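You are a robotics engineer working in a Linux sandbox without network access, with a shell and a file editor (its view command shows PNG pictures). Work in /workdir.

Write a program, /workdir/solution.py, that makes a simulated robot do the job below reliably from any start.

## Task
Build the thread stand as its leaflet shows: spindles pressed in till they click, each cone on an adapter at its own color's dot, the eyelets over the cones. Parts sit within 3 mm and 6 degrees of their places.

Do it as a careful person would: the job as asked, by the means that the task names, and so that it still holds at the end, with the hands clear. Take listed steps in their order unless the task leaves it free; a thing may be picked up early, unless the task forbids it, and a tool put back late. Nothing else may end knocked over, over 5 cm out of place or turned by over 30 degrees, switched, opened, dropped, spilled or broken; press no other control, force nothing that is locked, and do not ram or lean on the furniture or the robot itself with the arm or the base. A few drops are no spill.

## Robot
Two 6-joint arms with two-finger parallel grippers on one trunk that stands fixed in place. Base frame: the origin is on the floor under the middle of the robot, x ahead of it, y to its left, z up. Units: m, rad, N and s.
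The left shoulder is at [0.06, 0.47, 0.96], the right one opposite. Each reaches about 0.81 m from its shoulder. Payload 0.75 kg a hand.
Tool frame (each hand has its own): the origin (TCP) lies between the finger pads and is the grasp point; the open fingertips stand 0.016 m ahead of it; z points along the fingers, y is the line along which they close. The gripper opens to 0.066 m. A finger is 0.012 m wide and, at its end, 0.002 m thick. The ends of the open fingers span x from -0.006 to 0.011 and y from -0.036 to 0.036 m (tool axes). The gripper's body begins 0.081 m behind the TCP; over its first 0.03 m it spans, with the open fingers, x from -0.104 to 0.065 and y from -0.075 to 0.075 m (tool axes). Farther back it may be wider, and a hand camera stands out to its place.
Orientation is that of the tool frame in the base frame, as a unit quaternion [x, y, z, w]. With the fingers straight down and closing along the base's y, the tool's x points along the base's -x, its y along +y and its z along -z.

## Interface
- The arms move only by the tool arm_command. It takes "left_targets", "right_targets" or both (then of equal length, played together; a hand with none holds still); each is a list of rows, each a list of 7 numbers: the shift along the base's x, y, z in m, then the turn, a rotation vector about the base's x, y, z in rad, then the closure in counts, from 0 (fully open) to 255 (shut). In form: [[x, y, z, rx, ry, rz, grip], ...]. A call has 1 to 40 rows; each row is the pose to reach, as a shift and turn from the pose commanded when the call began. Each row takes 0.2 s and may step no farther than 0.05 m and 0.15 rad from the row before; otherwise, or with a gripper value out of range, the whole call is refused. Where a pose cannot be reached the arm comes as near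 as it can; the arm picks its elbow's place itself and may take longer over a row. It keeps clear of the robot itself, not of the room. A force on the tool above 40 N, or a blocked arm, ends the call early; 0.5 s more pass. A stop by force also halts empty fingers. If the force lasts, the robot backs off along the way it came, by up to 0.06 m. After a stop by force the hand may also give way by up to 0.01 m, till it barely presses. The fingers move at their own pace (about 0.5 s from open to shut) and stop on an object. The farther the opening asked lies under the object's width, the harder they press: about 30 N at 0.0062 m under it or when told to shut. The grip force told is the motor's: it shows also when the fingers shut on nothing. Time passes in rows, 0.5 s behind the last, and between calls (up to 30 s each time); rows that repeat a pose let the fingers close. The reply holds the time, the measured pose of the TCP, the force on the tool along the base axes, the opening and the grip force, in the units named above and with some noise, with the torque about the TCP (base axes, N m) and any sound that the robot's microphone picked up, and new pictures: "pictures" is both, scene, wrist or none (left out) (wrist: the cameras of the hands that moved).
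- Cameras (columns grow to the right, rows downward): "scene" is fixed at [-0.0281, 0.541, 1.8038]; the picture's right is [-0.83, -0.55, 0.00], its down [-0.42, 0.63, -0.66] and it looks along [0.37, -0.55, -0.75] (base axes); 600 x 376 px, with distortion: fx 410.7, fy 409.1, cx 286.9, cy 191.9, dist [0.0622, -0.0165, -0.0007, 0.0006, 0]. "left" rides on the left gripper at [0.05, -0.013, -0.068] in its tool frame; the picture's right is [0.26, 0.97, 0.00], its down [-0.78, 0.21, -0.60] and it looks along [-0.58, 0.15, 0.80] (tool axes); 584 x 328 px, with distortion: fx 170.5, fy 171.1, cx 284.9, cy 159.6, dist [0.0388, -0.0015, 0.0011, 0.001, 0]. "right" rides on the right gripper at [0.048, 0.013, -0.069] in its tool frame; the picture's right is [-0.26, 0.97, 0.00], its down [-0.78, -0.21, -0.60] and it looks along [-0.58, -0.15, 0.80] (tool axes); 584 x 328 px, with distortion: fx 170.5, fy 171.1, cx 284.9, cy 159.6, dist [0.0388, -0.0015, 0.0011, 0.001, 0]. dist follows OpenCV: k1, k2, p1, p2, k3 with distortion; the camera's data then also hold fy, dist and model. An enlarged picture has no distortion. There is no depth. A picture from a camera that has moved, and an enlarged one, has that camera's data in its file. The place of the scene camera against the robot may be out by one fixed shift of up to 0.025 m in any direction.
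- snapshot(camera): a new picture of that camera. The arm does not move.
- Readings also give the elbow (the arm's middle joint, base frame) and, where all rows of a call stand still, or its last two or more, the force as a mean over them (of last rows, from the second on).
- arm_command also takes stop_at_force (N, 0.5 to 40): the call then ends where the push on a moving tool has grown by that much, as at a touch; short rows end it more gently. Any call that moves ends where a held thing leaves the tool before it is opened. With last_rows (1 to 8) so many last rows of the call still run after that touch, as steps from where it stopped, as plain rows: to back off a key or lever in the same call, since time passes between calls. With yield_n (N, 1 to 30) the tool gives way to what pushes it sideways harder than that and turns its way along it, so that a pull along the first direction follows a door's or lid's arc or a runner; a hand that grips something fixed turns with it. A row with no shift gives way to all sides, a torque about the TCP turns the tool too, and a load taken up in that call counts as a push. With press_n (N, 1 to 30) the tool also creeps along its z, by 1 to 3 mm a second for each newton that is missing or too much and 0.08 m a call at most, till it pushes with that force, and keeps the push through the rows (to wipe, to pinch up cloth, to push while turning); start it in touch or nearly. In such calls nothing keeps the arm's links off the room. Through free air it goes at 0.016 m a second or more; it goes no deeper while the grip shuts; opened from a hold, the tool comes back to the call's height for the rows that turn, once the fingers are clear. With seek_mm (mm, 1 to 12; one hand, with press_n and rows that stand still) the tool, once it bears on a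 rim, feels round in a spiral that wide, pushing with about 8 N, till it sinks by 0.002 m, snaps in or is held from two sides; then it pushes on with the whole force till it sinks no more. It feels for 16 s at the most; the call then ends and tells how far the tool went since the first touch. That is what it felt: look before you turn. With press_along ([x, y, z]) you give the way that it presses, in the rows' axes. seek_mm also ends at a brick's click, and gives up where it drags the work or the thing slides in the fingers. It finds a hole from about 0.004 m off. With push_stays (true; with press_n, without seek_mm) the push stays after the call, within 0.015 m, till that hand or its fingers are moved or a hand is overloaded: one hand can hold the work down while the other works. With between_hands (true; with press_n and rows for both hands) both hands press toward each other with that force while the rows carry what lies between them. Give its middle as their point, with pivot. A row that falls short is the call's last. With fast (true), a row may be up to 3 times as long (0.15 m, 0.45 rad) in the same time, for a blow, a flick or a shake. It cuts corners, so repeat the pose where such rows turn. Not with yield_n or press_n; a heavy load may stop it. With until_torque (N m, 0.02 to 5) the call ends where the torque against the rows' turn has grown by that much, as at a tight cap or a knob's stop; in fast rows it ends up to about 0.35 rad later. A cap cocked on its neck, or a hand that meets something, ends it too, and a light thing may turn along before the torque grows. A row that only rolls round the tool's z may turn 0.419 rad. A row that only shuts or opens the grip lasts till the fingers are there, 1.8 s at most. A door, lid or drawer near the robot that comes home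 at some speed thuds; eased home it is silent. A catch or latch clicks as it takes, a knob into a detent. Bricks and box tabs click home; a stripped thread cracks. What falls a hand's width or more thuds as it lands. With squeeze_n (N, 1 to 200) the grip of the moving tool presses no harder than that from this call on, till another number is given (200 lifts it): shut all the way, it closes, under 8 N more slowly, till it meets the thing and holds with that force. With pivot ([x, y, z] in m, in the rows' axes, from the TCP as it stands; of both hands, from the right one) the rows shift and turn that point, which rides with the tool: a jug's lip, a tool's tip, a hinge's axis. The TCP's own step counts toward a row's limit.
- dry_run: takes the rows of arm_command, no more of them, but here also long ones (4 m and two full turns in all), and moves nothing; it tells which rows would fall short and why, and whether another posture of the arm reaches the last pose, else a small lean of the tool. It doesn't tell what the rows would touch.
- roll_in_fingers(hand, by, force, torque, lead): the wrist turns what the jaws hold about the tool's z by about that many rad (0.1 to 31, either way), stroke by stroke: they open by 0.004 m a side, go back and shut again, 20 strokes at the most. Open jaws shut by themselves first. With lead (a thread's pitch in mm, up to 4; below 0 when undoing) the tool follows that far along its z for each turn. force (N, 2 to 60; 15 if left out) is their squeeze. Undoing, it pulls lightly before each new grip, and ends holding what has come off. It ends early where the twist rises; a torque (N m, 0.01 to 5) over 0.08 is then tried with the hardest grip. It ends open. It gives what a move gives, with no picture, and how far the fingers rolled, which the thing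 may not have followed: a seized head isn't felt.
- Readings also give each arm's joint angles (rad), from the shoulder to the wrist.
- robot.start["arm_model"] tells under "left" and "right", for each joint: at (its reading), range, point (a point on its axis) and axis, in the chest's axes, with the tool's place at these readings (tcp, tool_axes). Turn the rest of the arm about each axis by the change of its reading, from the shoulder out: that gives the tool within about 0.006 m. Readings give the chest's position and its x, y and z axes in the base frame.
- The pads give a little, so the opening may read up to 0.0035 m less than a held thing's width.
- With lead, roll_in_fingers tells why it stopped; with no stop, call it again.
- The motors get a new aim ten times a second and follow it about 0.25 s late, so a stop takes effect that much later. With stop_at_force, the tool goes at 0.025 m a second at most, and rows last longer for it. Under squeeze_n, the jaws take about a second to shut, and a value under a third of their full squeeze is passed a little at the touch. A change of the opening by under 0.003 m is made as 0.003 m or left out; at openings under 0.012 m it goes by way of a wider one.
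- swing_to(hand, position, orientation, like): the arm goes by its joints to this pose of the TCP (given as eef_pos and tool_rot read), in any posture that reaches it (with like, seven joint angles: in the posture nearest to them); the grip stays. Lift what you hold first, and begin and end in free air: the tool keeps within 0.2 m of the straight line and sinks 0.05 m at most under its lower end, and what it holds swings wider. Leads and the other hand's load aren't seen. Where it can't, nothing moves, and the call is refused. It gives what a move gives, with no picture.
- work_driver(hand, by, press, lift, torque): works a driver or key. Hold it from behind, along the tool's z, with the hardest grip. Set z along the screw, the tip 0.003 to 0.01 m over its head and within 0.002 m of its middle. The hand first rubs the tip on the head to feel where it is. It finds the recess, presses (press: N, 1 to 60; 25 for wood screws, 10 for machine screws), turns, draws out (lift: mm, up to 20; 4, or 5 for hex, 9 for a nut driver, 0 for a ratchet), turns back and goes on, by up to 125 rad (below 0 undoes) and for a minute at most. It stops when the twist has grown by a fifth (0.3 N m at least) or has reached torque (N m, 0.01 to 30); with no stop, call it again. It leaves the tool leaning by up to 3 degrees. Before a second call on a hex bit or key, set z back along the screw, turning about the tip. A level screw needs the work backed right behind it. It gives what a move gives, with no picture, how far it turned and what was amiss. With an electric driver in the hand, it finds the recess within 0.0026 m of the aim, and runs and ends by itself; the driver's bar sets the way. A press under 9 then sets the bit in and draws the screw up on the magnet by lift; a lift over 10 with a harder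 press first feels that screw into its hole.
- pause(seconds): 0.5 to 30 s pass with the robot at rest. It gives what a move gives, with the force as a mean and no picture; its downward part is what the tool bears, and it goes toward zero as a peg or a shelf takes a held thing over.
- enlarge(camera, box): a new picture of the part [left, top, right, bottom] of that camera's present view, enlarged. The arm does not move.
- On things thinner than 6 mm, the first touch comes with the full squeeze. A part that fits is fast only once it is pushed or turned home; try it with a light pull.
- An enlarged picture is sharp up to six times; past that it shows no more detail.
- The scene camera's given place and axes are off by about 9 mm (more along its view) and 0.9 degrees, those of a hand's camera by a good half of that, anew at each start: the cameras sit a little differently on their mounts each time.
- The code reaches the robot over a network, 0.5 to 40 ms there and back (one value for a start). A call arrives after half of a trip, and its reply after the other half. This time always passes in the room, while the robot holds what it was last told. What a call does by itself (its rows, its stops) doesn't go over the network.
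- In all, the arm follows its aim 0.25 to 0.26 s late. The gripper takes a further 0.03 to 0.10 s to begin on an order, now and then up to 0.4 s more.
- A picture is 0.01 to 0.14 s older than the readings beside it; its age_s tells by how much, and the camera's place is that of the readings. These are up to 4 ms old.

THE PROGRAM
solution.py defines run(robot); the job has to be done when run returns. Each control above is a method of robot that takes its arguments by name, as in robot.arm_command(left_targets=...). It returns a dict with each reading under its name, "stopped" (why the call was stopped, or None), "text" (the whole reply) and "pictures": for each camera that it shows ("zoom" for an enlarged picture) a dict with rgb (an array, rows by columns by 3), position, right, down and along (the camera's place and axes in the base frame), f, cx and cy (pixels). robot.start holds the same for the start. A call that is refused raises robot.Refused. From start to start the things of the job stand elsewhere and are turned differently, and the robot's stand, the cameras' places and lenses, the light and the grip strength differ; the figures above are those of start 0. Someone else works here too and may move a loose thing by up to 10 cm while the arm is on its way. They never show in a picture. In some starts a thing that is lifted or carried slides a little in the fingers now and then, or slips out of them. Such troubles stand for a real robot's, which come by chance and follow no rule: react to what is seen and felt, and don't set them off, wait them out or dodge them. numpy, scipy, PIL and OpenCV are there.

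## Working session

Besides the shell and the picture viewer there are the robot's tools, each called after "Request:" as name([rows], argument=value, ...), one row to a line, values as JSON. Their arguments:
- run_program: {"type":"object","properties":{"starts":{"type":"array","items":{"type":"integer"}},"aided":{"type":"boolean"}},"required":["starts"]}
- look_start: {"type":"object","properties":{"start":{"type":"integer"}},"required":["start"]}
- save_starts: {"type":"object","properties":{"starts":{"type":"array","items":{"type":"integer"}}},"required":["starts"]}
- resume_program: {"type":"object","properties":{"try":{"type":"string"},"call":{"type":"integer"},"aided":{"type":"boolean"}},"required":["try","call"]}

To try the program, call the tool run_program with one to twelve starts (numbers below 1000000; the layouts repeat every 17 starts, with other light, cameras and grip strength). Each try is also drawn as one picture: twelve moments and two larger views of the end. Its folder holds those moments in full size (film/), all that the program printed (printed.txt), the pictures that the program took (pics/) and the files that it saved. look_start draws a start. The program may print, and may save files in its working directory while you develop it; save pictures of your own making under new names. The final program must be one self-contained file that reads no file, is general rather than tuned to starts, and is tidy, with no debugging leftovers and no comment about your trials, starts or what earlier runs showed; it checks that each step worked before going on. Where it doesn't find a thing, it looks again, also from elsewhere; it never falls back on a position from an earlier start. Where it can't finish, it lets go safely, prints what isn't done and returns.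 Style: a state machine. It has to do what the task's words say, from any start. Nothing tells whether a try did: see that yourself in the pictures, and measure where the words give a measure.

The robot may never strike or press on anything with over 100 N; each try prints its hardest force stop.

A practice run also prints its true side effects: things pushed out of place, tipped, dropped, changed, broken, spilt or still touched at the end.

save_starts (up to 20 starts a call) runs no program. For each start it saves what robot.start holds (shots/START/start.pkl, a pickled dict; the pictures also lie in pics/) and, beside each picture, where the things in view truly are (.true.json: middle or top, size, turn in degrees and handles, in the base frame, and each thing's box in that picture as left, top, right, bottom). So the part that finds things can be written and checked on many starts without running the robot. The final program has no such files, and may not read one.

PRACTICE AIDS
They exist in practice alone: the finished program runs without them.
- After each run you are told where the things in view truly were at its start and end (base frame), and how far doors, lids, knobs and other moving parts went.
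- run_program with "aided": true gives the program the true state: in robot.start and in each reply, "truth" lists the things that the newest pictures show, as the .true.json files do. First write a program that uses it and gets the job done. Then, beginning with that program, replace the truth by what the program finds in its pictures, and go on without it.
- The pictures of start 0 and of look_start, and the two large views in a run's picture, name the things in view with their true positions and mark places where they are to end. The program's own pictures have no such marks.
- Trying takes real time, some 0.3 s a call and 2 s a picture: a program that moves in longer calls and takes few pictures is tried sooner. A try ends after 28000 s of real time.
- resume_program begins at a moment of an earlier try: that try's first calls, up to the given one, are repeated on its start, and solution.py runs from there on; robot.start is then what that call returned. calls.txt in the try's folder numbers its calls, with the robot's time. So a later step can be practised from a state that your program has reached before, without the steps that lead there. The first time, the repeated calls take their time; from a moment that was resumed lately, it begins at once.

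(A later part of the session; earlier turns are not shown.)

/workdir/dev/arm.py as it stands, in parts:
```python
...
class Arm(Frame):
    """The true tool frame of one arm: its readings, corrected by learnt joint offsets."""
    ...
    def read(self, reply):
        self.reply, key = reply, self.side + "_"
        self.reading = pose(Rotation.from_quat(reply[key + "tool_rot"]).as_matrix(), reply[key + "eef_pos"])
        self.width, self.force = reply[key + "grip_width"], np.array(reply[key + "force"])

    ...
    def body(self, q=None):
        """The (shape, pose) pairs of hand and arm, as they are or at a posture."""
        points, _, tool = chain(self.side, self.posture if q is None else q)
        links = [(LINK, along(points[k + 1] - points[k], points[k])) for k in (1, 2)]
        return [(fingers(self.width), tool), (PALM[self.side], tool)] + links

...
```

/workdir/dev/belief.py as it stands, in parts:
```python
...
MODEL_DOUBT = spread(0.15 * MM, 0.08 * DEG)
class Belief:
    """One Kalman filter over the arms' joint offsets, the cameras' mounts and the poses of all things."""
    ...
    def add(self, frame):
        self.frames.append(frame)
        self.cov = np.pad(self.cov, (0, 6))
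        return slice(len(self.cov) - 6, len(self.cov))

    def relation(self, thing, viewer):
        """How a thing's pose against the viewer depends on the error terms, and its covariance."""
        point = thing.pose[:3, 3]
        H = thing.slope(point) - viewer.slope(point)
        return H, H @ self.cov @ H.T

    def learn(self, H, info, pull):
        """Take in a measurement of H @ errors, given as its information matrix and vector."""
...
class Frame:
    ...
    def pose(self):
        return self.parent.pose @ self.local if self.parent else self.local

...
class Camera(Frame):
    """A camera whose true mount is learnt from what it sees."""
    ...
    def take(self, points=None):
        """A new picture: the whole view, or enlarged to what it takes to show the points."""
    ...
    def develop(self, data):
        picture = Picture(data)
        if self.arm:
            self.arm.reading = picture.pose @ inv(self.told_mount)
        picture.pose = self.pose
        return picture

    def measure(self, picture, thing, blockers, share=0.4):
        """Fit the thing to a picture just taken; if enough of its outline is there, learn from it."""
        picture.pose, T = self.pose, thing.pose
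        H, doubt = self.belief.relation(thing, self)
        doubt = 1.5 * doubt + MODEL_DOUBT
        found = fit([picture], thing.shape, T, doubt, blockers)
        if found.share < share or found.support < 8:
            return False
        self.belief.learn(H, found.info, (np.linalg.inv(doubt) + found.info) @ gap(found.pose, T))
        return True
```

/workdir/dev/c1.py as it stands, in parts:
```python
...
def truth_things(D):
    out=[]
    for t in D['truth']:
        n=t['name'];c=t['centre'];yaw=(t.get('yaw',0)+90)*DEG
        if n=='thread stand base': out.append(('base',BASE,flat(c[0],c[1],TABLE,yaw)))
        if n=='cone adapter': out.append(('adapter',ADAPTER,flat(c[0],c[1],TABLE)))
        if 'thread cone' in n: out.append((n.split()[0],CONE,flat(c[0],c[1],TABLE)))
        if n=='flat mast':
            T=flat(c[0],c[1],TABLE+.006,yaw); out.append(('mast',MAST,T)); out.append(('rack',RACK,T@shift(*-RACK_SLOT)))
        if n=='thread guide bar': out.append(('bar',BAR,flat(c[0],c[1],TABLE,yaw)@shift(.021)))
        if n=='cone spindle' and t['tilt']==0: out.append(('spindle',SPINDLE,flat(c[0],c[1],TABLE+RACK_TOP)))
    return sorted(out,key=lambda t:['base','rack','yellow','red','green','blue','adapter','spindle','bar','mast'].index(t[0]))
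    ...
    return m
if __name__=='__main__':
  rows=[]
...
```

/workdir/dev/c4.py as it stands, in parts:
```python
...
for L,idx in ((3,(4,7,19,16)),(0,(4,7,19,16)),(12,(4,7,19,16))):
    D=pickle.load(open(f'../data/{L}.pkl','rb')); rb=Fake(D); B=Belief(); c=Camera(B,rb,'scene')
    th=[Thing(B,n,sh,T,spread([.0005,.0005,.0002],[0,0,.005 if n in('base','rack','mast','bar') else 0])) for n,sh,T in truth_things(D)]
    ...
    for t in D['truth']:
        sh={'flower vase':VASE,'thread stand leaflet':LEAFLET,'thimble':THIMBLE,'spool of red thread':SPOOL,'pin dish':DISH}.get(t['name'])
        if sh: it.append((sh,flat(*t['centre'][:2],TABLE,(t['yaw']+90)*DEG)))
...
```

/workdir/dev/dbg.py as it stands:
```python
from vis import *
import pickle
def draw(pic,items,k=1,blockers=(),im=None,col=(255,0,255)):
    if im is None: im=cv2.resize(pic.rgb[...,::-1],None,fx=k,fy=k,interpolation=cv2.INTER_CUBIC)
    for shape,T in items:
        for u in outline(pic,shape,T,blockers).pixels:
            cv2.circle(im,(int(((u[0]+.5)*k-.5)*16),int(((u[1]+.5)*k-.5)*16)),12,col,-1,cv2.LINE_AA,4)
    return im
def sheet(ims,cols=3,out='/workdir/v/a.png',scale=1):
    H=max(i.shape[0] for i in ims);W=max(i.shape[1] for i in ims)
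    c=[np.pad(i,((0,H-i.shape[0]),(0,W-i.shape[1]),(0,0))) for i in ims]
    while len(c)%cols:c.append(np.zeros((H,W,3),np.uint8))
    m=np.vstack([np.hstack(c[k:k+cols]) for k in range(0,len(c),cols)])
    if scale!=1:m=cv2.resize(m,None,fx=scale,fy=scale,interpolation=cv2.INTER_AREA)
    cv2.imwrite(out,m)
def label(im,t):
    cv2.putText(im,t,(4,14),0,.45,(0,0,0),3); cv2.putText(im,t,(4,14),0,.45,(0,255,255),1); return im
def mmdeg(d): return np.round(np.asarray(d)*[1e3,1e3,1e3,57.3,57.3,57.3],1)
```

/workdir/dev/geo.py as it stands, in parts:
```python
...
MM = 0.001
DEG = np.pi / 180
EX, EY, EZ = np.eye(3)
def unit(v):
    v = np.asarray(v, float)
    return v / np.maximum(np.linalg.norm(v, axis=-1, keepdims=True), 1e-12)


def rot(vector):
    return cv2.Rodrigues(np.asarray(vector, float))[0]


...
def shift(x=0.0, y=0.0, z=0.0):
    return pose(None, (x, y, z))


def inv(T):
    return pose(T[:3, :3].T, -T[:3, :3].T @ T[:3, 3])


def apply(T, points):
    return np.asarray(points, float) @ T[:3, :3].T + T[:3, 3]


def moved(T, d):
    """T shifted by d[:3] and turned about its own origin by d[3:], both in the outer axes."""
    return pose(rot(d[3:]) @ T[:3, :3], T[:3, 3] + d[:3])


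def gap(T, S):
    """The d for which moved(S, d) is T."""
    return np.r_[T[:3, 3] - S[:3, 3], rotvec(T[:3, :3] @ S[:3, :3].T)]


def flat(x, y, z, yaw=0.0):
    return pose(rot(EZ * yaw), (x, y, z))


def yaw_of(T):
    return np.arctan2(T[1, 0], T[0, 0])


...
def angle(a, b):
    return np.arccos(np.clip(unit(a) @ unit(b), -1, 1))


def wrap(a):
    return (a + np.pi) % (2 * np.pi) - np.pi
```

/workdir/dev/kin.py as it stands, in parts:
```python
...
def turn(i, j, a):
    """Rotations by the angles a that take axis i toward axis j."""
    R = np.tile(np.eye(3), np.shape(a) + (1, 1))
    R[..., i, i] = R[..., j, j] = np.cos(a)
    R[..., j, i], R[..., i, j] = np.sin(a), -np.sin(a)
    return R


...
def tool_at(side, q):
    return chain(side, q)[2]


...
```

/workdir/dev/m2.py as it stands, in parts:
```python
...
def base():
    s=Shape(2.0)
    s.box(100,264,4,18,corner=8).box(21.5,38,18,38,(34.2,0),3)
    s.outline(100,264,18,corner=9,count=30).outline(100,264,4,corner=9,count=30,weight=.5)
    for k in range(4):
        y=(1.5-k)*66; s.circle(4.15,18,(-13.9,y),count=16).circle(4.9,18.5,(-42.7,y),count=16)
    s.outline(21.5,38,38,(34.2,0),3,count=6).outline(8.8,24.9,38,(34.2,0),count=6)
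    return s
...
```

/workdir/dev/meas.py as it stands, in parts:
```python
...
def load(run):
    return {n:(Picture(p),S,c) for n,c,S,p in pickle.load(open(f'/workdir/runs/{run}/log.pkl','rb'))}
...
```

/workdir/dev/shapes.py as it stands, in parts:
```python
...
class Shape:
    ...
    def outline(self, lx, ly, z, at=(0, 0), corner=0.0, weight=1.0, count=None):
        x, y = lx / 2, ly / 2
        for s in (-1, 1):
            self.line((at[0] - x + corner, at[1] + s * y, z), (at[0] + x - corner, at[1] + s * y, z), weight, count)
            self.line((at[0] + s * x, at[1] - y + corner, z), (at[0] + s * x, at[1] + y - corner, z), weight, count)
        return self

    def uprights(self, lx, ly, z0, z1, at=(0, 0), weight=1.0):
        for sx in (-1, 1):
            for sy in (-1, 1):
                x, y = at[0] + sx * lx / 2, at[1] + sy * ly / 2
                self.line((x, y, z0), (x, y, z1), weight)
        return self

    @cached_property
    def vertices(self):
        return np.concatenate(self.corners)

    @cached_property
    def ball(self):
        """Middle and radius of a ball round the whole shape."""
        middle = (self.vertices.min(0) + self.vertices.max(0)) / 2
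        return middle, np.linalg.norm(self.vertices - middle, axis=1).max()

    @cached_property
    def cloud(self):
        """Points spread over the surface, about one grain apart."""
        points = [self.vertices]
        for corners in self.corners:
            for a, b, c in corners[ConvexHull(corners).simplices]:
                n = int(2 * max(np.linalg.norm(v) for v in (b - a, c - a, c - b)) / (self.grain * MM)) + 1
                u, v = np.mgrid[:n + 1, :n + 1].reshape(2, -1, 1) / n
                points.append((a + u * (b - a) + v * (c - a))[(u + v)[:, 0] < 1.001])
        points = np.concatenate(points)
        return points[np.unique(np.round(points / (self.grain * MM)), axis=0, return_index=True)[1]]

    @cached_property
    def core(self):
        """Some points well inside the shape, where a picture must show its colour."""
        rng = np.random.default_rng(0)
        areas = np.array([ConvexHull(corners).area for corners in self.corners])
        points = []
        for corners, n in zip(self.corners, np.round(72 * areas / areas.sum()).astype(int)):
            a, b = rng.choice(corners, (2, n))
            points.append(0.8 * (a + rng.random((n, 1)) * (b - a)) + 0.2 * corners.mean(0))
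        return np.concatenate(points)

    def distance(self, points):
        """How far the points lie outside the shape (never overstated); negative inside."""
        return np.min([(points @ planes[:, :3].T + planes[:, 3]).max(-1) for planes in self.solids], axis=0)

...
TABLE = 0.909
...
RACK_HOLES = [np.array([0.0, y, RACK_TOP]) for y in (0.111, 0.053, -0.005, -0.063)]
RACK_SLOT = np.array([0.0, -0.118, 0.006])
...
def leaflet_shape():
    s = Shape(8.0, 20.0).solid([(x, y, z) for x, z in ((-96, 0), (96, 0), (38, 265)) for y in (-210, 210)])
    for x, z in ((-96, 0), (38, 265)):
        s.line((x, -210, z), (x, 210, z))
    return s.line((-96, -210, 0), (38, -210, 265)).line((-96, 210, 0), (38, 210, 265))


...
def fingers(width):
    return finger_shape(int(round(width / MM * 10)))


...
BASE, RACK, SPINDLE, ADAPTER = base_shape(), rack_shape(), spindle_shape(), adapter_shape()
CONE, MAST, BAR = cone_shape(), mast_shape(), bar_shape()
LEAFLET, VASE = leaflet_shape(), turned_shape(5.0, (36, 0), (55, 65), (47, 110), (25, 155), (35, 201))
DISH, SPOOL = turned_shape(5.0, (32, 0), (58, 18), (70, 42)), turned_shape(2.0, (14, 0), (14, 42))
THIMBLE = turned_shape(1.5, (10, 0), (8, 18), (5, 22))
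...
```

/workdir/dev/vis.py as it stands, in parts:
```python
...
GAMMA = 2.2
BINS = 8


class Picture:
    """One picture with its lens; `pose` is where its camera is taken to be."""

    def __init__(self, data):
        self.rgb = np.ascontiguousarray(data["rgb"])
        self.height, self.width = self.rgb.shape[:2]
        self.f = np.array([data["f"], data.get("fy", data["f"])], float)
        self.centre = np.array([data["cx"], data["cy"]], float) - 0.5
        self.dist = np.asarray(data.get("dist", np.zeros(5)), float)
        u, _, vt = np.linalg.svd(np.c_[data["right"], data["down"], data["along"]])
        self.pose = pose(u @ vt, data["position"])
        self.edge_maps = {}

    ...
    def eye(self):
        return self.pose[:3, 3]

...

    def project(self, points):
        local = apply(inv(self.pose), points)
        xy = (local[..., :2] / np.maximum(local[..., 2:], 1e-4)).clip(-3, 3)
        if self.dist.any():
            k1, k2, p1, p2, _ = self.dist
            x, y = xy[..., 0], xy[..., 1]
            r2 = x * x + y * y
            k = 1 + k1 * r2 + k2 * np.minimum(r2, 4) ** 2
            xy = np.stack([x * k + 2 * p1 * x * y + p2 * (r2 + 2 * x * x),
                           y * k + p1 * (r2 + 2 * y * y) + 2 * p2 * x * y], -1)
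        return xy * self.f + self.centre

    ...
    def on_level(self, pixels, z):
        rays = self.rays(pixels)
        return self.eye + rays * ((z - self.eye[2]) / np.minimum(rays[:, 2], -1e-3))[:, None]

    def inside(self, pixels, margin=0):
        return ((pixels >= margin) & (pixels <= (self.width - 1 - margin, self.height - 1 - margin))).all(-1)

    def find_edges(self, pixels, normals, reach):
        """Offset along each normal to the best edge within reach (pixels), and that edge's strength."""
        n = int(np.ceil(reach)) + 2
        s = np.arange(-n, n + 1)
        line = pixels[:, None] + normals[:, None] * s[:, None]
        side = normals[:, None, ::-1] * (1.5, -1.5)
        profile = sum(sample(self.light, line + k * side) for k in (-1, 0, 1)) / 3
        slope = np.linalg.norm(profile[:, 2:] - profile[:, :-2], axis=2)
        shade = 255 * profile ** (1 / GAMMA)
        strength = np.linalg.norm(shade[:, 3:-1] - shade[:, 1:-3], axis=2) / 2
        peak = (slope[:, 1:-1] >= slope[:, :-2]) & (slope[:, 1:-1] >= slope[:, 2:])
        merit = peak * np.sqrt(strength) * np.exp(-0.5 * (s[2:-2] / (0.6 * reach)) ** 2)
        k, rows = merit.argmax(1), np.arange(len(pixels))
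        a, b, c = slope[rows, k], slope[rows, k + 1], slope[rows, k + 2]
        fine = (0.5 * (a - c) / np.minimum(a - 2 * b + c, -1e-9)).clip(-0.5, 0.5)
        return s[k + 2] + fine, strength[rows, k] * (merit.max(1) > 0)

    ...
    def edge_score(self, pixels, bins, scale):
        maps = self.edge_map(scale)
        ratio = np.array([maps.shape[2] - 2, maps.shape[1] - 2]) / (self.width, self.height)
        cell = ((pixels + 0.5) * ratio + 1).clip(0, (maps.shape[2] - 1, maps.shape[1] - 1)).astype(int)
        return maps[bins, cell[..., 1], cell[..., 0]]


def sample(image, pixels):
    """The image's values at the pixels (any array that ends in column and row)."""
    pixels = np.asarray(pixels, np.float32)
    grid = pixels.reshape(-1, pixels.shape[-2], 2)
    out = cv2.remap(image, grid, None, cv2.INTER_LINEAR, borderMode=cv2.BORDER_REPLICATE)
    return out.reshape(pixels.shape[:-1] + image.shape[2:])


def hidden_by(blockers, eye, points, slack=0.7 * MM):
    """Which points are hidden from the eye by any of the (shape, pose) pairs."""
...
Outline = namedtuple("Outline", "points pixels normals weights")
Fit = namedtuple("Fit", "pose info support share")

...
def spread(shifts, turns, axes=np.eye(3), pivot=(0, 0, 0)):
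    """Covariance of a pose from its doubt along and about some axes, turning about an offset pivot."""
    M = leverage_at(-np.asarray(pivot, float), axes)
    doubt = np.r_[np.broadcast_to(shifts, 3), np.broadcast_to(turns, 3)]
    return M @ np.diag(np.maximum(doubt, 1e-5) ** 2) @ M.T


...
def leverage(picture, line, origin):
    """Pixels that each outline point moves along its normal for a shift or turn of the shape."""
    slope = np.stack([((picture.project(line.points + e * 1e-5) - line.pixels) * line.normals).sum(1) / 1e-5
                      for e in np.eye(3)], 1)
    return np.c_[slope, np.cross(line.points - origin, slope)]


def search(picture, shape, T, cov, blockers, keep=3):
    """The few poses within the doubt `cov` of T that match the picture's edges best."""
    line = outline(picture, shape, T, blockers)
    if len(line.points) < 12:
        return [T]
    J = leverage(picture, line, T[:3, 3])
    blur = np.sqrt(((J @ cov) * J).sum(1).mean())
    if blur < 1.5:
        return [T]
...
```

View /workdir/v/a.png

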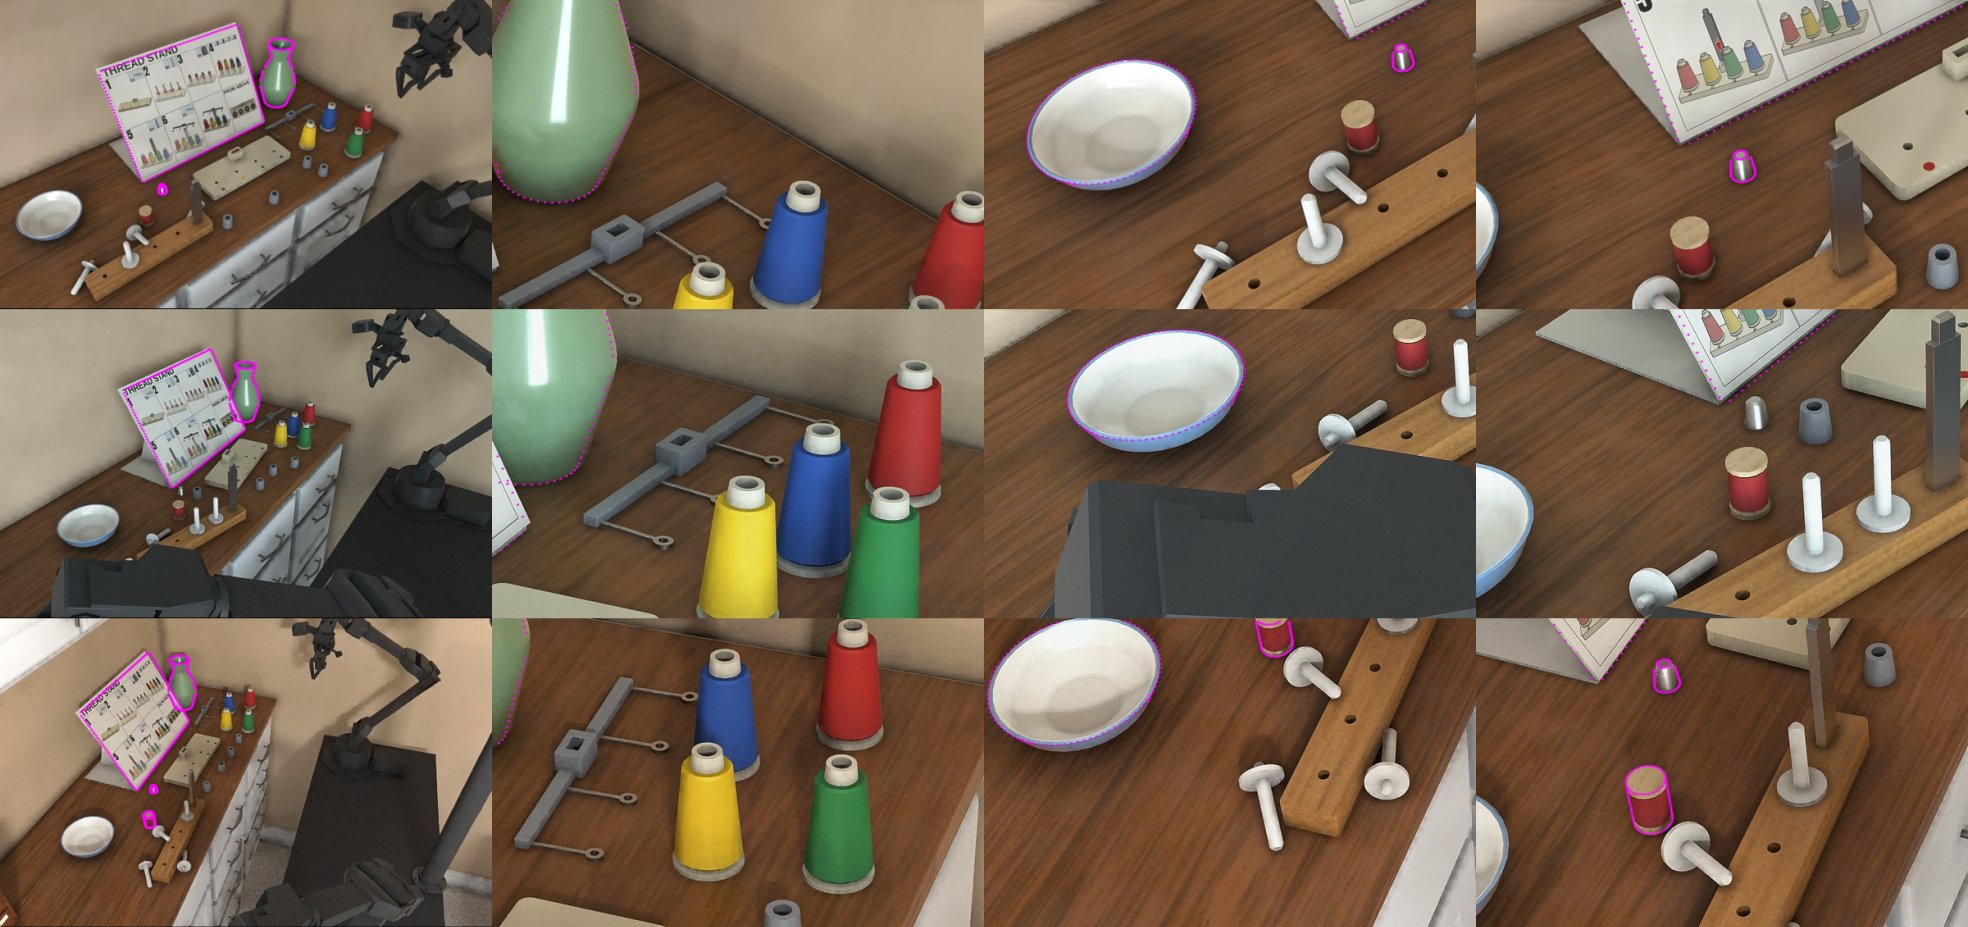

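```bash
cd /workdir/dev && python - <<'EOF'
s=open('shapes.py').read()
s=s.replace("((-96, 0), (96, 0), (38, 265))","((-93, 0), (96, 0), (42, 265))").replace("((-96, 0), (38, 265))","((-93, 0), (42, 265))").replace("s.line((-96, -210, 0), (38, -210, 265)).line((-96, 210, 0), (38, 210, 265))","s.line((-93, -210, 0), (42, -210, 265)).line((-93, 210, 0), (42, 210, 265))")
open('shapes.py','w').write(s)

s=open('vis.py').read()
s=s.replace('''BINS = 8
''','''BINS = 8

# Middle and tolerance of each material's warmth, hue and lightness (logarithms; the last two against the table).
PAINTS = {"table": ((0.80, 0.00, 0.0), (0.32, 0.11, 0.9)), "wood": ((0.80, -0.19, 0.3), (0.35, 0.10, 0.7)),
          "beige": ((0.24, -0.10, 0.8), (0.20, 0.075, 0.55)), "grey": ((0.00, 0.01, 0.3), (0.32, 0.11, 0.62)),
          "white": ((0.05, 0.00, 1.1), (0.30, 0.10, 0.75)), "steel": ((0.15, 0.03, 0.3), (0.45, 0.12, 1.1)),
          "black": ((0.00, 0.00, -0.6), (0.35, 0.20, 1.0)), "mint": ((0.05, -0.45, 0.5), (0.35, 0.28, 1.0)),
          "red": ((1.20, 1.00, -0.2), (0.60, 0.55, 1.2)), "yellow": ((1.40, -1.10, 0.7), (0.70, 0.60, 1.2)),
          "green": ((-0.20, -1.25, 0.4), (0.45, 0.55, 1.2)), "blue": ((-1.00, 0.16, 0.1), (0.55, 0.35, 1.2))}
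''')
s=s.replace("self.edge_maps = {}","self.edge_maps, self.paint_maps = {}, {}")
s=s.replace('''    def project(self, points):''','''    @cached_property
    def tone(self):
        """Warmth, hue and lightness of each pixel."""
        red, green, blue = np.moveaxis(np.log(cv2.GaussianBlur(self.rgb.astype(np.float32), (0, 0), 0.8) + 4), 2, 0)
        warmth, hue = red - blue, red + blue - 2 * green
        table = (warmth > 0.5) & (np.abs(hue) < 0.12)
        if table.mean() < 0.02:
            return np.dstack([warmth, hue, green - 4.2])
        return np.dstack([warmth, hue - np.percentile(hue[table], 60), green - np.median(green[table])])

    def likeness(self, paint):
        """For each pixel, from 0 to 1, how much it looks like that material."""
        if paint not in self.paint_maps:
            middle, tolerance = np.float32(PAINTS[paint])
            self.paint_maps[paint] = np.exp(-(np.square(np.square((self.tone - middle) / tolerance))).sum(2))
        return self.paint_maps[paint]

    def silhouette(self, shape, T):
        mask = np.zeros((self.height, self.width), np.uint8)
        for corners in shape.corners:
            points = apply(T, corners)
            points = points[(points - self.eye) @ self.pose[:3, 2] > 0.005]
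            if len(points) > 2:
                cv2.fillConvexPoly(mask, cv2.convexHull(self.project(points).round().astype(np.int32)), 1)
        return mask > 0

    def project(self, points):''')
s=s.replace('Fit = namedtuple("Fit", "pose info support share")','Fit = namedtuple("Fit", "pose info support share cover")')
a=s.index('def search(')
s=s[:a]+'''def core_in_view(picture, shape, T, blockers):
    points = apply(T, shape.core)
    return points[picture.inside(picture.project(points)) & ~hidden_by(blockers, picture.eye, points)]


def search(picture, shape, paint, T, cov, blockers, keep=3):
    """The few poses within the doubt `cov` of T that match the picture's edges and colours best."""
    line, core = outline(picture, shape, T, blockers), core_in_view(picture, shape, T, blockers)
    if len(line.points) < 12 or len(core) < 4:
        return [T]
    J = leverage(picture, line, T[:3, 3])
    blur = np.sqrt(((J @ cov) * J).sum(1).mean())
    if blur < 1.5:
        return [T]
    rng = np.random.default_rng(0)
    some = rng.permutation(len(line.points))[:110]
    arms = np.r_[line.points[some], rng.permutation(core)[:30]] - T[:3, 3]
    weights = line.weights[some] / line.weights[some].sum()
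    bins = np.round(np.arctan2(line.normals[some, 1], line.normals[some, 0]) / np.pi * BINS).astype(int) % BINS
    root = np.linalg.cholesky(cov)
    _, gain, modes = np.linalg.svd(J @ root / np.sqrt(len(J)), full_matrices=False)
    size = np.ptp(line.pixels, axis=0).max()
    scale = int(np.clip(2 ** np.round(np.log2(max(1, min(blur / 3, size / 24)))), 1, 8))
    tries = np.r_[np.zeros((1, 6)), rng.normal(size=(int(np.clip(150 * (blur / scale) ** 2, 400, 8000)), 6)) * 1.2]
    scales = [scale] + [s for s in (8, 4, 2, 1) if s <= scale] + [1]
    for level, scale in enumerate(scales):
        d = tries @ root.T
        pixels = picture.project(T[:3, 3] + d[:, None, :3]
                                 + arms @ Rotation.from_rotvec(d[:, 3:]).as_matrix().transpose(0, 2, 1))
        score = (picture.edge_score(pixels[:, :len(some)], bins, scale) @ weights - 0.002 * (tries ** 2).sum(1)
                 + 0.3 * sample(picture.likeness(paint), pixels[:, len(some):]).mean(1))
        last = level == len(scales) - 1
        best = distinct(tries, tries @ modes.T * gain, score, 3 if last else 0.7 * scale, keep if last else 24)
        jitter = rng.normal(size=(len(best), 40, 6)) * np.minimum(0.6, 0.55 * scale / gain) @ modes
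        jitter[:, 0] = 0
        tries = (best[:, None] + jitter).reshape(-1, 6)
    return [moved(T, root @ b) for b in best]


def distinct(items, places, scores, apart, count):
    """The items with the best scores, leaving out those whose place is near that of a better one."""
    order, chosen = np.argsort(-scores)[:600], []
    while len(order) and len(chosen) < count:
        chosen.append(order[0])
        order = order[np.linalg.norm(places[order] - places[order[0]], axis=1) > apart]
    return items[chosen]


def refine(picture, shape, paint, T, prior, cov, blockers):
    """Pull the shape's outline onto the nearest edges, held back by the prior pose and its doubt."""
    stiff = np.linalg.inv(cov)
    for reach in (5, 4, 3, 2.5, 2.5):
        line = outline(picture, shape, T, blockers)
        if not len(line.points):
            return Fit(prior, np.zeros((6, 6)), 0.0, 0.0, 0.0)
        J = leverage(picture, line, T[:3, 3])
        offset, strength = picture.find_edges(line.pixels, line.normals, reach)
        weights, pull, d = line.weights * ((strength - 1.5) / 4).clip(0, 1), stiff @ gap(prior, T), np.zeros(6)
        for width in (reach / 3, reach / 4.5, reach / 6):
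            w = weights / (1 + ((offset - J @ d) / width) ** 2) ** 1.5
            info = J.T @ (J * w[:, None])
            d = np.linalg.solve(info + stiff, J.T @ (w * offset) + pull)
        T = moved(T, d)
    support = weights @ np.exp(-0.5 * ((offset - J @ d) / 0.7) ** 2)
    core = core_in_view(picture, shape, T, blockers)
    cover = sample(picture.likeness(paint), picture.project(core)).mean() if len(core) else 0.0
    return Fit(T, info, support, support / max(line.weights.sum(), 1.0), cover)


def fit(picture, shape, paint, T, cov, blockers, keep=3):
    """The shape's pose near T that suits the picture best, with the evidence for it."""
    stiff = np.linalg.inv(cov)
    fits = [refine(picture, shape, paint, start, T, cov, blockers)
            for start in search(picture, shape, paint, T, cov, blockers, keep)]
    return max(fits, key=lambda f: merit(f) - 0.5 * gap(f.pose, T) @ stiff @ gap(f.pose, T))


def merit(found):
    return found.support * (found.share * found.cover) ** 0.5
'''
s=s.replace("merit = peak *","worth = peak *").replace("k, rows = merit.argmax(1)","k, rows = worth.argmax(1)").replace("(merit.max(1) > 0)","(worth.max(1) > 0)")
open('vis.py','w').write(s)

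s=open('belief.py').read()
a=s.index('    def measure(')
s=s[:a]+'''    def measure(self, picture, thing, blockers):
        """Fit the thing to a picture just taken and, if it is really there, learn from that."""
        picture.pose, T, kind = self.pose, thing.pose, thing.kind
        H, doubt = self.belief.relation(thing, self)
        doubt = 1.5 * doubt + MODEL_DOUBT
        found = fit(picture, kind.shape, kind.paint, T, doubt, blockers)
        step = gap(found.pose, T)
        pull = np.linalg.solve(doubt, step)
        if not kind.matches(found) or step @ pull > 25:
            return None
        self.belief.learn(H, found.info, pull + found.info @ step)
        picture.pose = self.pose
        return found
'''
open('belief.py','w').write(s)
EOF
cat > kinds.py <<'EOF'
from belief import *
from dataclasses import dataclass

# ---------------------------------------------------------------- the things on the table


@dataclass(frozen=True, eq=False)
class Kind:
    """A sort of thing: how it looks, how many there are, and at what tilts (degrees) it may rest."""
    name: str
    shape: Shape
    paint: str
    count: int = 1
    tilts: tuple = (0,)
    round: bool = True
    least_share: float = 0.45
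    least_cover: float = 0.45

    def matches(self, found):
        return found.share > self.least_share and found.cover > self.least_cover and found.support > 8

    def resting(self, tilt):
        """Its pose when it rests on the table at that tilt, at the room's origin."""
        R = rot(EY * tilt * DEG)
        lowest = (self.shape.vertices @ R[2]).min() if tilt else 0.0
        return pose(R, (0, 0, TABLE - lowest))

    def doubt(self, T, sideways):
        """Covariance of its pose where it has been sighted, resting on whatever it rests on."""
        if T[2, 2] > np.cos(3 * DEG):
            return spread((sideways, sideways, 0.3 * MM), (0.1 * DEG, 0.1 * DEG, 0 if self.round else 4 * DEG))
        corners = self.shape.vertices @ T[:3, :3].T
        across = unit(np.cross(EZ, T[:3, 2]) + 1e-9 * EY)
        return spread((sideways, sideways, 1.2 * MM), (0, 5 * DEG, 5 * DEG),
                      np.c_[np.cross(across, EZ), across, EZ], corners[corners[:, 2].argmin()])


class Thing(Frame):
    def __init__(self, belief, kind, T, cov, parent=None):
        super().__init__(belief, T, cov, parent)
        self.kind, self.quality = kind, 0.0

    @property
    def solid(self):
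        return self.kind.shape, self.pose

    @property
    def middle(self):
        return apply(self.pose, self.kind.shape.ball[0])

    @property
    def corners(self):
        return apply(self.pose, self.kind.shape.vertices)


COLOURS = ("red", "yellow", "green", "blue")
KINDS = {kind.name: kind for kind in (
    Kind("leaflet", LEAFLET, "white", round=False, least_share=0.3, least_cover=0.35),
    Kind("base", BASE, "beige", round=False),
    Kind("rack", RACK, "wood", round=False, least_share=0.3),
    Kind("vase", VASE, "mint", least_share=0.3),
    Kind("dish", DISH, "white", least_share=0.35),
    *(Kind(colour + " cone", CONE, colour, tilts=(0, 96), least_share=0.4, least_cover=0.35) for colour in COLOURS),
    Kind("spool", SPOOL, "red", least_cover=0.2),
    Kind("mast", MAST, "steel", tilts=(90,), round=False, least_share=0.3, least_cover=0.3),
    Kind("spindle", SPINDLE, "white", 4, (102, 70, 37, 55, 86, 116)),
    Kind("bar", BAR, "grey", tilts=(0, 180), round=False, least_share=0.4),
    Kind("adapter", ADAPTER, "grey", 4, (0, 95, 180)),
    Kind("thimble", THIMBLE, "steel", least_share=0.35, least_cover=0.3))}
EOF
cat > bench.py <<'EOF'
from arm import *
from kinds import *

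# ---------------------------------------------------------------- keeping track of the table

LARGE = ("leaflet", "base", "rack", "vase", "dish")


class Bench:
    """The robot's arms and cameras, and all that they have found on the table."""

    def __init__(self, robot):
        self.belief, self.things = Belief(), []
        self.arms = [Arm(self.belief, robot, side) for side in ("left", "right")]
        self.overview = Camera(self.belief, robot, "scene")
        self.front, self.wall = 0.2, -0.8

    def all(self, name):
        return [thing for thing in self.things if thing.kind.name == name]

    def one(self, name):
        return next(iter(self.all(name)), None)

    def solids(self, *but):
        return [thing.solid for thing in self.things if thing not in but]

    def blockers(self, camera, *but):
        """What may hide things from a camera; of its own arm, only the fingers are in front of it."""
        parts = [arm.body()[:1 if arm is camera.arm else None] for arm in self.arms]
        return self.solids(*but) + sum(parts, [])

    def calibrate_hand(self, arm):
        """Learn where the hand's camera sits from how it sees the open fingers."""
        tips = Thing(self.belief, Kind("fingers", fingers(arm.width), "black", least_cover=0.2), np.eye(4),
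                     spread(0, 0), arm)
        ends = tips.corners[tips.kind.shape.vertices[:, 2] > 0]
        near = np.r_[ends, ends - arm.pose[:3, 2] * 0.025]
        return all([arm.camera.measure(arm.camera.take(points), tips, []) for points in (None, near)])

    def find_table(self, picture):
        """Where the table's front edge and the wall at its right end are."""
        picture.pose = self.overview.pose
        mask = cv2.morphologyEx((picture.likeness("table") > 0.5).astype(np.uint8), cv2.MORPH_OPEN, np.ones((3, 3)))
        rows, columns = np.nonzero(mask)
        x, y, _ = picture.on_level(np.c_[columns, rows], TABLE).T
        near = (x > 0.15) & (x < 0.65) & (y > -0.95) & (y < 0.4)
        if near.sum() > 200:
            self.front, self.wall = np.percentile(x[near], 1), np.percentile(y[near], 0.5)

    def in_view(self, camera, picture, thing):
        """The share of a thing that the picture should show."""
        shown = core_in_view(picture, *thing.solid, self.blockers(camera, thing))
        return len(shown) / len(thing.kind.shape.core)

    def measure(self, camera, picture, thing):
        found = camera.measure(picture, thing, self.blockers(camera, thing))
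        if found:
            thing.quality = max(thing.quality, found.share * found.cover)
        return found

    def study(self, camera, picture, names=tuple(KINDS)):
        """Measure the known things in a picture, forget the loose ones that are gone, and add new ones."""
        for name in names:
            for thing in self.all(name):
                shown = self.in_view(camera, picture, thing)
                if shown > 0.35 and not self.measure(camera, picture, thing) and shown > 0.85 and not thing.parent:
                    self.things.remove(thing)
        for name in names:
            kind = KINDS[name]
            if name in LARGE and self.all(name):
                continue
            for T in self.sightings(camera, picture, kind):
                thing = Thing(self.belief, kind, T, kind.doubt(T, 0.04))
                if self.confirm(camera, picture, thing):
                    self.things.append(thing)
            loose = sorted((thing for thing in self.all(name) if not thing.parent), key=lambda thing: thing.quality)
            for thing in loose[:max(0, len(self.all(name)) - kind.count)]:
                self.things.remove(thing)

    def confirm(self, camera, picture, thing):
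        """Tie a thing that has just been sighted to the camera that saw it."""
        kind, T = thing.kind, thing.pose
        doubt = self.belief.relation(thing, camera)
        found = refine(picture, kind.shape, kind.paint, T, T, doubt[1] + MODEL_DOUBT, self.blockers(camera))
        if kind.matches(found):
            step = gap(found.pose, T)
            self.belief.learn(doubt[0], found.info, (np.linalg.inv(doubt[1] + MODEL_DOUBT) + found.info) @ step)
            picture.pose, thing.quality = camera.pose, found.share * found.cover
        return kind.matches(found)

    def unexplained(self, camera, picture):
        """The pixels on or over the table that no known thing or arm accounts for."""
        known = np.zeros((picture.height, picture.width), bool)
        for thing in self.things:
            own = picture.silhouette(*thing.solid)
            known |= own & (picture.likeness(thing.kind.paint) > 0.2) if thing.kind.name in ("base", "rack") else own
        for solid in self.blockers(camera, *self.things):
            known |= picture.silhouette(*solid)
        columns, rows = np.meshgrid(np.arange(4, picture.width, 8), np.arange(4, picture.height, 8))
        x = picture.on_level(np.c_[columns.ravel(), rows.ravel()], TABLE)[:, 0].reshape(rows.shape)
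        beyond = cv2.resize(x.clip(-1, 1).astype(np.float32), known.shape[::-1]) < self.front
        return cv2.dilate((known | beyond).astype(np.uint8), np.ones((5, 5))) == 0

    def sightings(self, camera, picture, kind):
        """Poses at which the picture shows things of a kind that aren't known yet, one after the other."""
        for T in self.slots(kind):
            shown = core_in_view(picture, kind.shape, T, self.blockers(camera))
            if len(shown) > 0.5 * len(kind.shape.core):
                found = fit(picture, kind.shape, kind.paint, T, spread((2 * MM, 2 * MM, 0.3 * MM), 0.7 * DEG),
                            self.blockers(camera), 1)
                if kind.matches(found):
                    yield found.pose
        if kind.name == "mast" and self.all("mast"):
            return
        spent = np.zeros((picture.height, picture.width), bool)
        free = self.unexplained(camera, picture)
        for _ in range(2 * kind.count + 2):
            blob = self.largest_blob(picture, kind, free & ~spent)
            if blob is None:
                return
            found = self.explain(camera, picture, kind, blob, free)
            if found:
                yield found.pose
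                free &= cv2.dilate(picture.silhouette(kind.shape, found.pose).astype(np.uint8), np.ones((5, 5))) == 0
            else:
                spent |= blob

    def slots(self, kind):
        """The free places in the rack that hold things of this kind."""
        rack = self.one("rack")
        places = {"mast": [RACK_SLOT], "spindle": RACK_HOLES}.get(kind.name, []) if rack else []
        slots = [rack.pose @ shift(*place) for place in places]
        return [T for T in slots if all(np.linalg.norm((thing.pose - T)[:3, 3]) > 0.012 for thing in self.things)]

    def largest_blob(self, picture, kind, free):
        """The largest patch of the kind's colour that could be a good part of such a thing."""
        seeds = ((picture.likeness(kind.paint) > 0.5) & free).astype(np.uint8)
        count, labels, stats, middles = cv2.connectedComponentsWithStats(seeds)
        for k in 1 + np.argsort(-stats[1:, cv2.CC_STAT_AREA])[:12]:
            x, y, _ = picture.on_level(middles[k], TABLE + kind.shape.ball[0][2])[0]
            if x < (0.95 if kind.name in LARGE else 0.75) and self.wall - 0.03 < y < 0.6:
                whole = picture.silhouette(kind.shape, shift(x, y) @ kind.resting(kind.tilts[0])).sum()
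                if stats[k, cv2.CC_STAT_AREA] > max(0.2 * whole, 25):
                    return labels == k
        return None

    def explain(self, camera, picture, kind, blob, free):
        """The best fit of a resting thing of this kind to a patch of its colour, if any will do."""
        rng = np.random.default_rng(0)
        rays = picture.rays(np.argwhere(blob)[rng.integers(blob.sum(), size=6000), ::-1])
        hope = cv2.GaussianBlur(np.where(free, picture.likeness(kind.paint), 0.4).astype(np.float32), (0, 0), 1.5)
        hope[[0, -1]] = hope[:, [0, -1]] = 0.3
        starts = []
        for tilt in kind.tilts:
            rest = kind.resting(tilt)
            core = apply(rest, kind.shape.core[::2])
            n = len(rays) if tilt % 180 or not kind.round else 600
            yaws = rng.uniform(-np.pi, np.pi, n)
            points = core @ turn(0, 1, -yaws)
            pinned = points[np.arange(n), rng.integers(len(core), size=n)]
            offsets = picture.eye + rays[:n] * ((pinned[:, 2] - picture.eye[2]) / rays[:n, 2])[:, None] - pinned
            scores = sample(hope, picture.project(points + offsets[:, None])).mean(1)
            scores[offsets[:, 0] < self.front] = 0
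            tries = np.c_[offsets[:, :2], yaws, scores]
            for x, y, yaw, score in distinct(tries, np.c_[np.cos(yaws), np.sin(yaws)], scores, 0.7,
                                             1 if n < len(rays) else 2):
                starts.append((score, flat(x, y, 0, yaw) @ rest))
        least, blockers = max(0.8 * max(score for score, _ in starts), kind.least_cover), self.blockers(camera)
        fits = [fit(picture, kind.shape, kind.paint, T, kind.doubt(T, 0.002 + 0.06 * kind.shape.ball[1]), blockers, 1)
                for score, T in starts if score > least]
        fits = [f for f in fits if kind.matches(f) and self.stands_alone(picture, kind, f.pose, free, blockers)]
        return max(fits, key=merit, default=None)

    def stands_alone(self, picture, kind, T, free, blockers):
        """Whether most of such a thing would be in plain view, and not inside another one."""
        shown = core_in_view(picture, kind.shape, T, blockers)
        if len(shown) < 0.55 * len(kind.shape.core) or sample(free.astype(np.float32), picture.project(shown)).mean() < 0.4:
            return False
        return all((shape.distance(apply(inv(S) @ T, kind.shape.core)) < 0).mean() < 0.2 for shape, S in self.solids())
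EOF
cat > s1.py <<'EOF'
import os; os.environ['OMP_NUM_THREADS']=os.environ['OPENBLAS_NUM_THREADS']='1'
from dbg import *
from bench import *
import sys,time
cv2.setNumThreads(1)
np.set_printoptions(precision=2,suppress=True,linewidth=200)
class Fake:
    def __init__(s,D): s.start=D['start']
NAMES={'thread stand base':'base','cone adapter':'adapter','flat mast':'mast','thread guide bar':'bar','cone spindle':'spindle','spindle rack':'rack','flower vase':'vase','thread stand leaflet':'leaflet','pin dish':'dish','spool of red thread':'spool','thimble':'thimble'}
def compare(b,truth):
    tr=[(NAMES.get(t['name'],t['name'].replace(' thread','')),t) for t in truth]; tr=[t for t in tr if t[0] in KINDS]
    ref=[t for n,t in tr if n=='base'][0]; base=b.one('base')
    off=np.array(ref['centre'][:2])-base.middle[:2] if base else 0
    out=[];used=set();worst=0
    for n,t in tr:
        c=[(np.linalg.norm(x.middle[:2]+off-t['centre'][:2]),i,x) for i,x in enumerate(b.things) if x.kind.name==n]
        if not c or min(c)[0]>.025: out.append('MISS '+n+str(t['centre'][:2])); continue
        d,i,x=min(c); used.add(i); tilt=angle(x.pose[:3,2],EZ)/DEG
        if abs(tilt-t['tilt'])>6: out.append(f"TILT {n} {tilt:.0f}/{t['tilt']}")
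        if not x.kind.round and abs(wrap(yaw_of(x.pose)-(t['yaw']+90)*DEG))>4*DEG: out.append(f"YAW {n} {yaw_of(x.pose)/DEG:.0f}/{t['yaw']+90}")
        worst=max(worst,d)
    for i,x in enumerate(b.things):
        if i not in used and (sum(n==x.kind.name for n,_ in tr)>=x.kind.count): out.append(f'FALSE {x.kind.name} {x.middle[:2]} q{x.quality:.2f}')
    for n,k in KINDS.items():
        if len(b.all(n))<k.count and not any(o.startswith('MISS '+n) for o in out): out.append('short '+n)
    return f'off {np.round(off*1e3)} worst {worst*1e3:.0f} '+'; '.join(out)
def show(b,cam,p):
    p.pose=cam.pose; im=None
    for t in b.things: im=draw(p,[t.solid],blockers=b.blockers(cam,t),im=im)
    return im if im is not None else p.rgb[...,::-1].copy()
def one(L,verbose=False):
    D=pickle.load(open(f'../data/{L}.pkl','rb')); b=Bench(Fake(D)); t0=time.time()
    grid=np.array([(x,y,TABLE+.02) for x in np.arange(.3,.65,.03) for y in np.arange(-.68,.4,.03)])
    for a in b.arms:
        sg=1 if a.side=='left' else -1
        C=[np.array([w*sg,-.62,1.75,0,1.85,0]) for w in ((.3,.6,.9) if sg>0 else (0,-.3,-.6,-.9,-1.2))]
        a.reading=tool_at(a.side,C[int(np.argmin([hidden_by(a.body(q),b.overview.pose[:3,3],grid).sum() for q in C]))])
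    c=b.overview; p=c.develop(D['log'][4][3]); b.find_table(p); b.study(c,p,LARGE); ims=[label(show(b,c,p),f'L{L}')]
    for i in (11,8,5,14,17):
        t=time.time(); p=c.develop(D['log'][i][3]); b.study(c,p); ims.append(label(show(b,c,p),f'{i} {time.time()-t:.1f}'))
    print(L,f'{time.time()-t0:.0f}s front {b.front:.3f} wall {b.wall:.3f}',compare(b,D['truth']),flush=True)
    if verbose: print([(t.kind.name,round(t.quality,2)) for t in b.things])
    return ims
if __name__=='__main__':
    from multiprocessing import Pool
    Ls=[int(a) for a in sys.argv[1:]] or range(17)
    with Pool(2) as P: R=P.starmap(one,[(L,len(Ls)<4) for L in Ls],1)
    if len(Ls)<=4: sheet(sum(R,[]),3 if len(Ls)<3 else 6,scale=1 if len(Ls)<3 else .55)
EOF
time python s1.py 3 7
```

```text
7 17s front 0.354 wall -0.678 off [-16.  19.] worst 12 TILT spindle 67/102; MISS thimble[0.59, 0.03]; FALSE thimble [ 0.68 -0.42] q0.46; short spool
3 19s front 0.296 wall -0.615 off [-4. -3.] worst 2 MISS spindle[0.43, 0.013]; MISS leaflet[0.69, -0.157]; FALSE leaflet [ 0.79 -0.19] q0.67; FALSE spindle [ 0.61 -0.08] q0.51
[('leaflet', np.float64(0.78)), ('base', np.float64(0.49)), ('vase', np.float64(0.51)), ('dish', np.float64(0.75)), ('yellow cone', np.float64(0.48)), ('spindle', np.float64(0.65)), ('spindle', np.float64(0.66)), ('adapter', np.float64(0.79)), ('adapter', np.float64(0.7)), ('adapter', np.float64(0.74)), ('adapter', np.float64(0.66)), ('red cone', np.float64(0.56)), ('green cone', np.float64(0.47)), ('blue cone', np.float64(0.57)), ('bar', np.float64(0.43)), ('thimble', np.float64(0.46)), ('rack', np.float64(0.55)), ('mast', np.float64(0.56)), ('spindle', np.float64(0.66)), ('spindle', np.float64(0.5))]
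real	0m19.491s
user	0m36.019s
sys	0m0.463s
```

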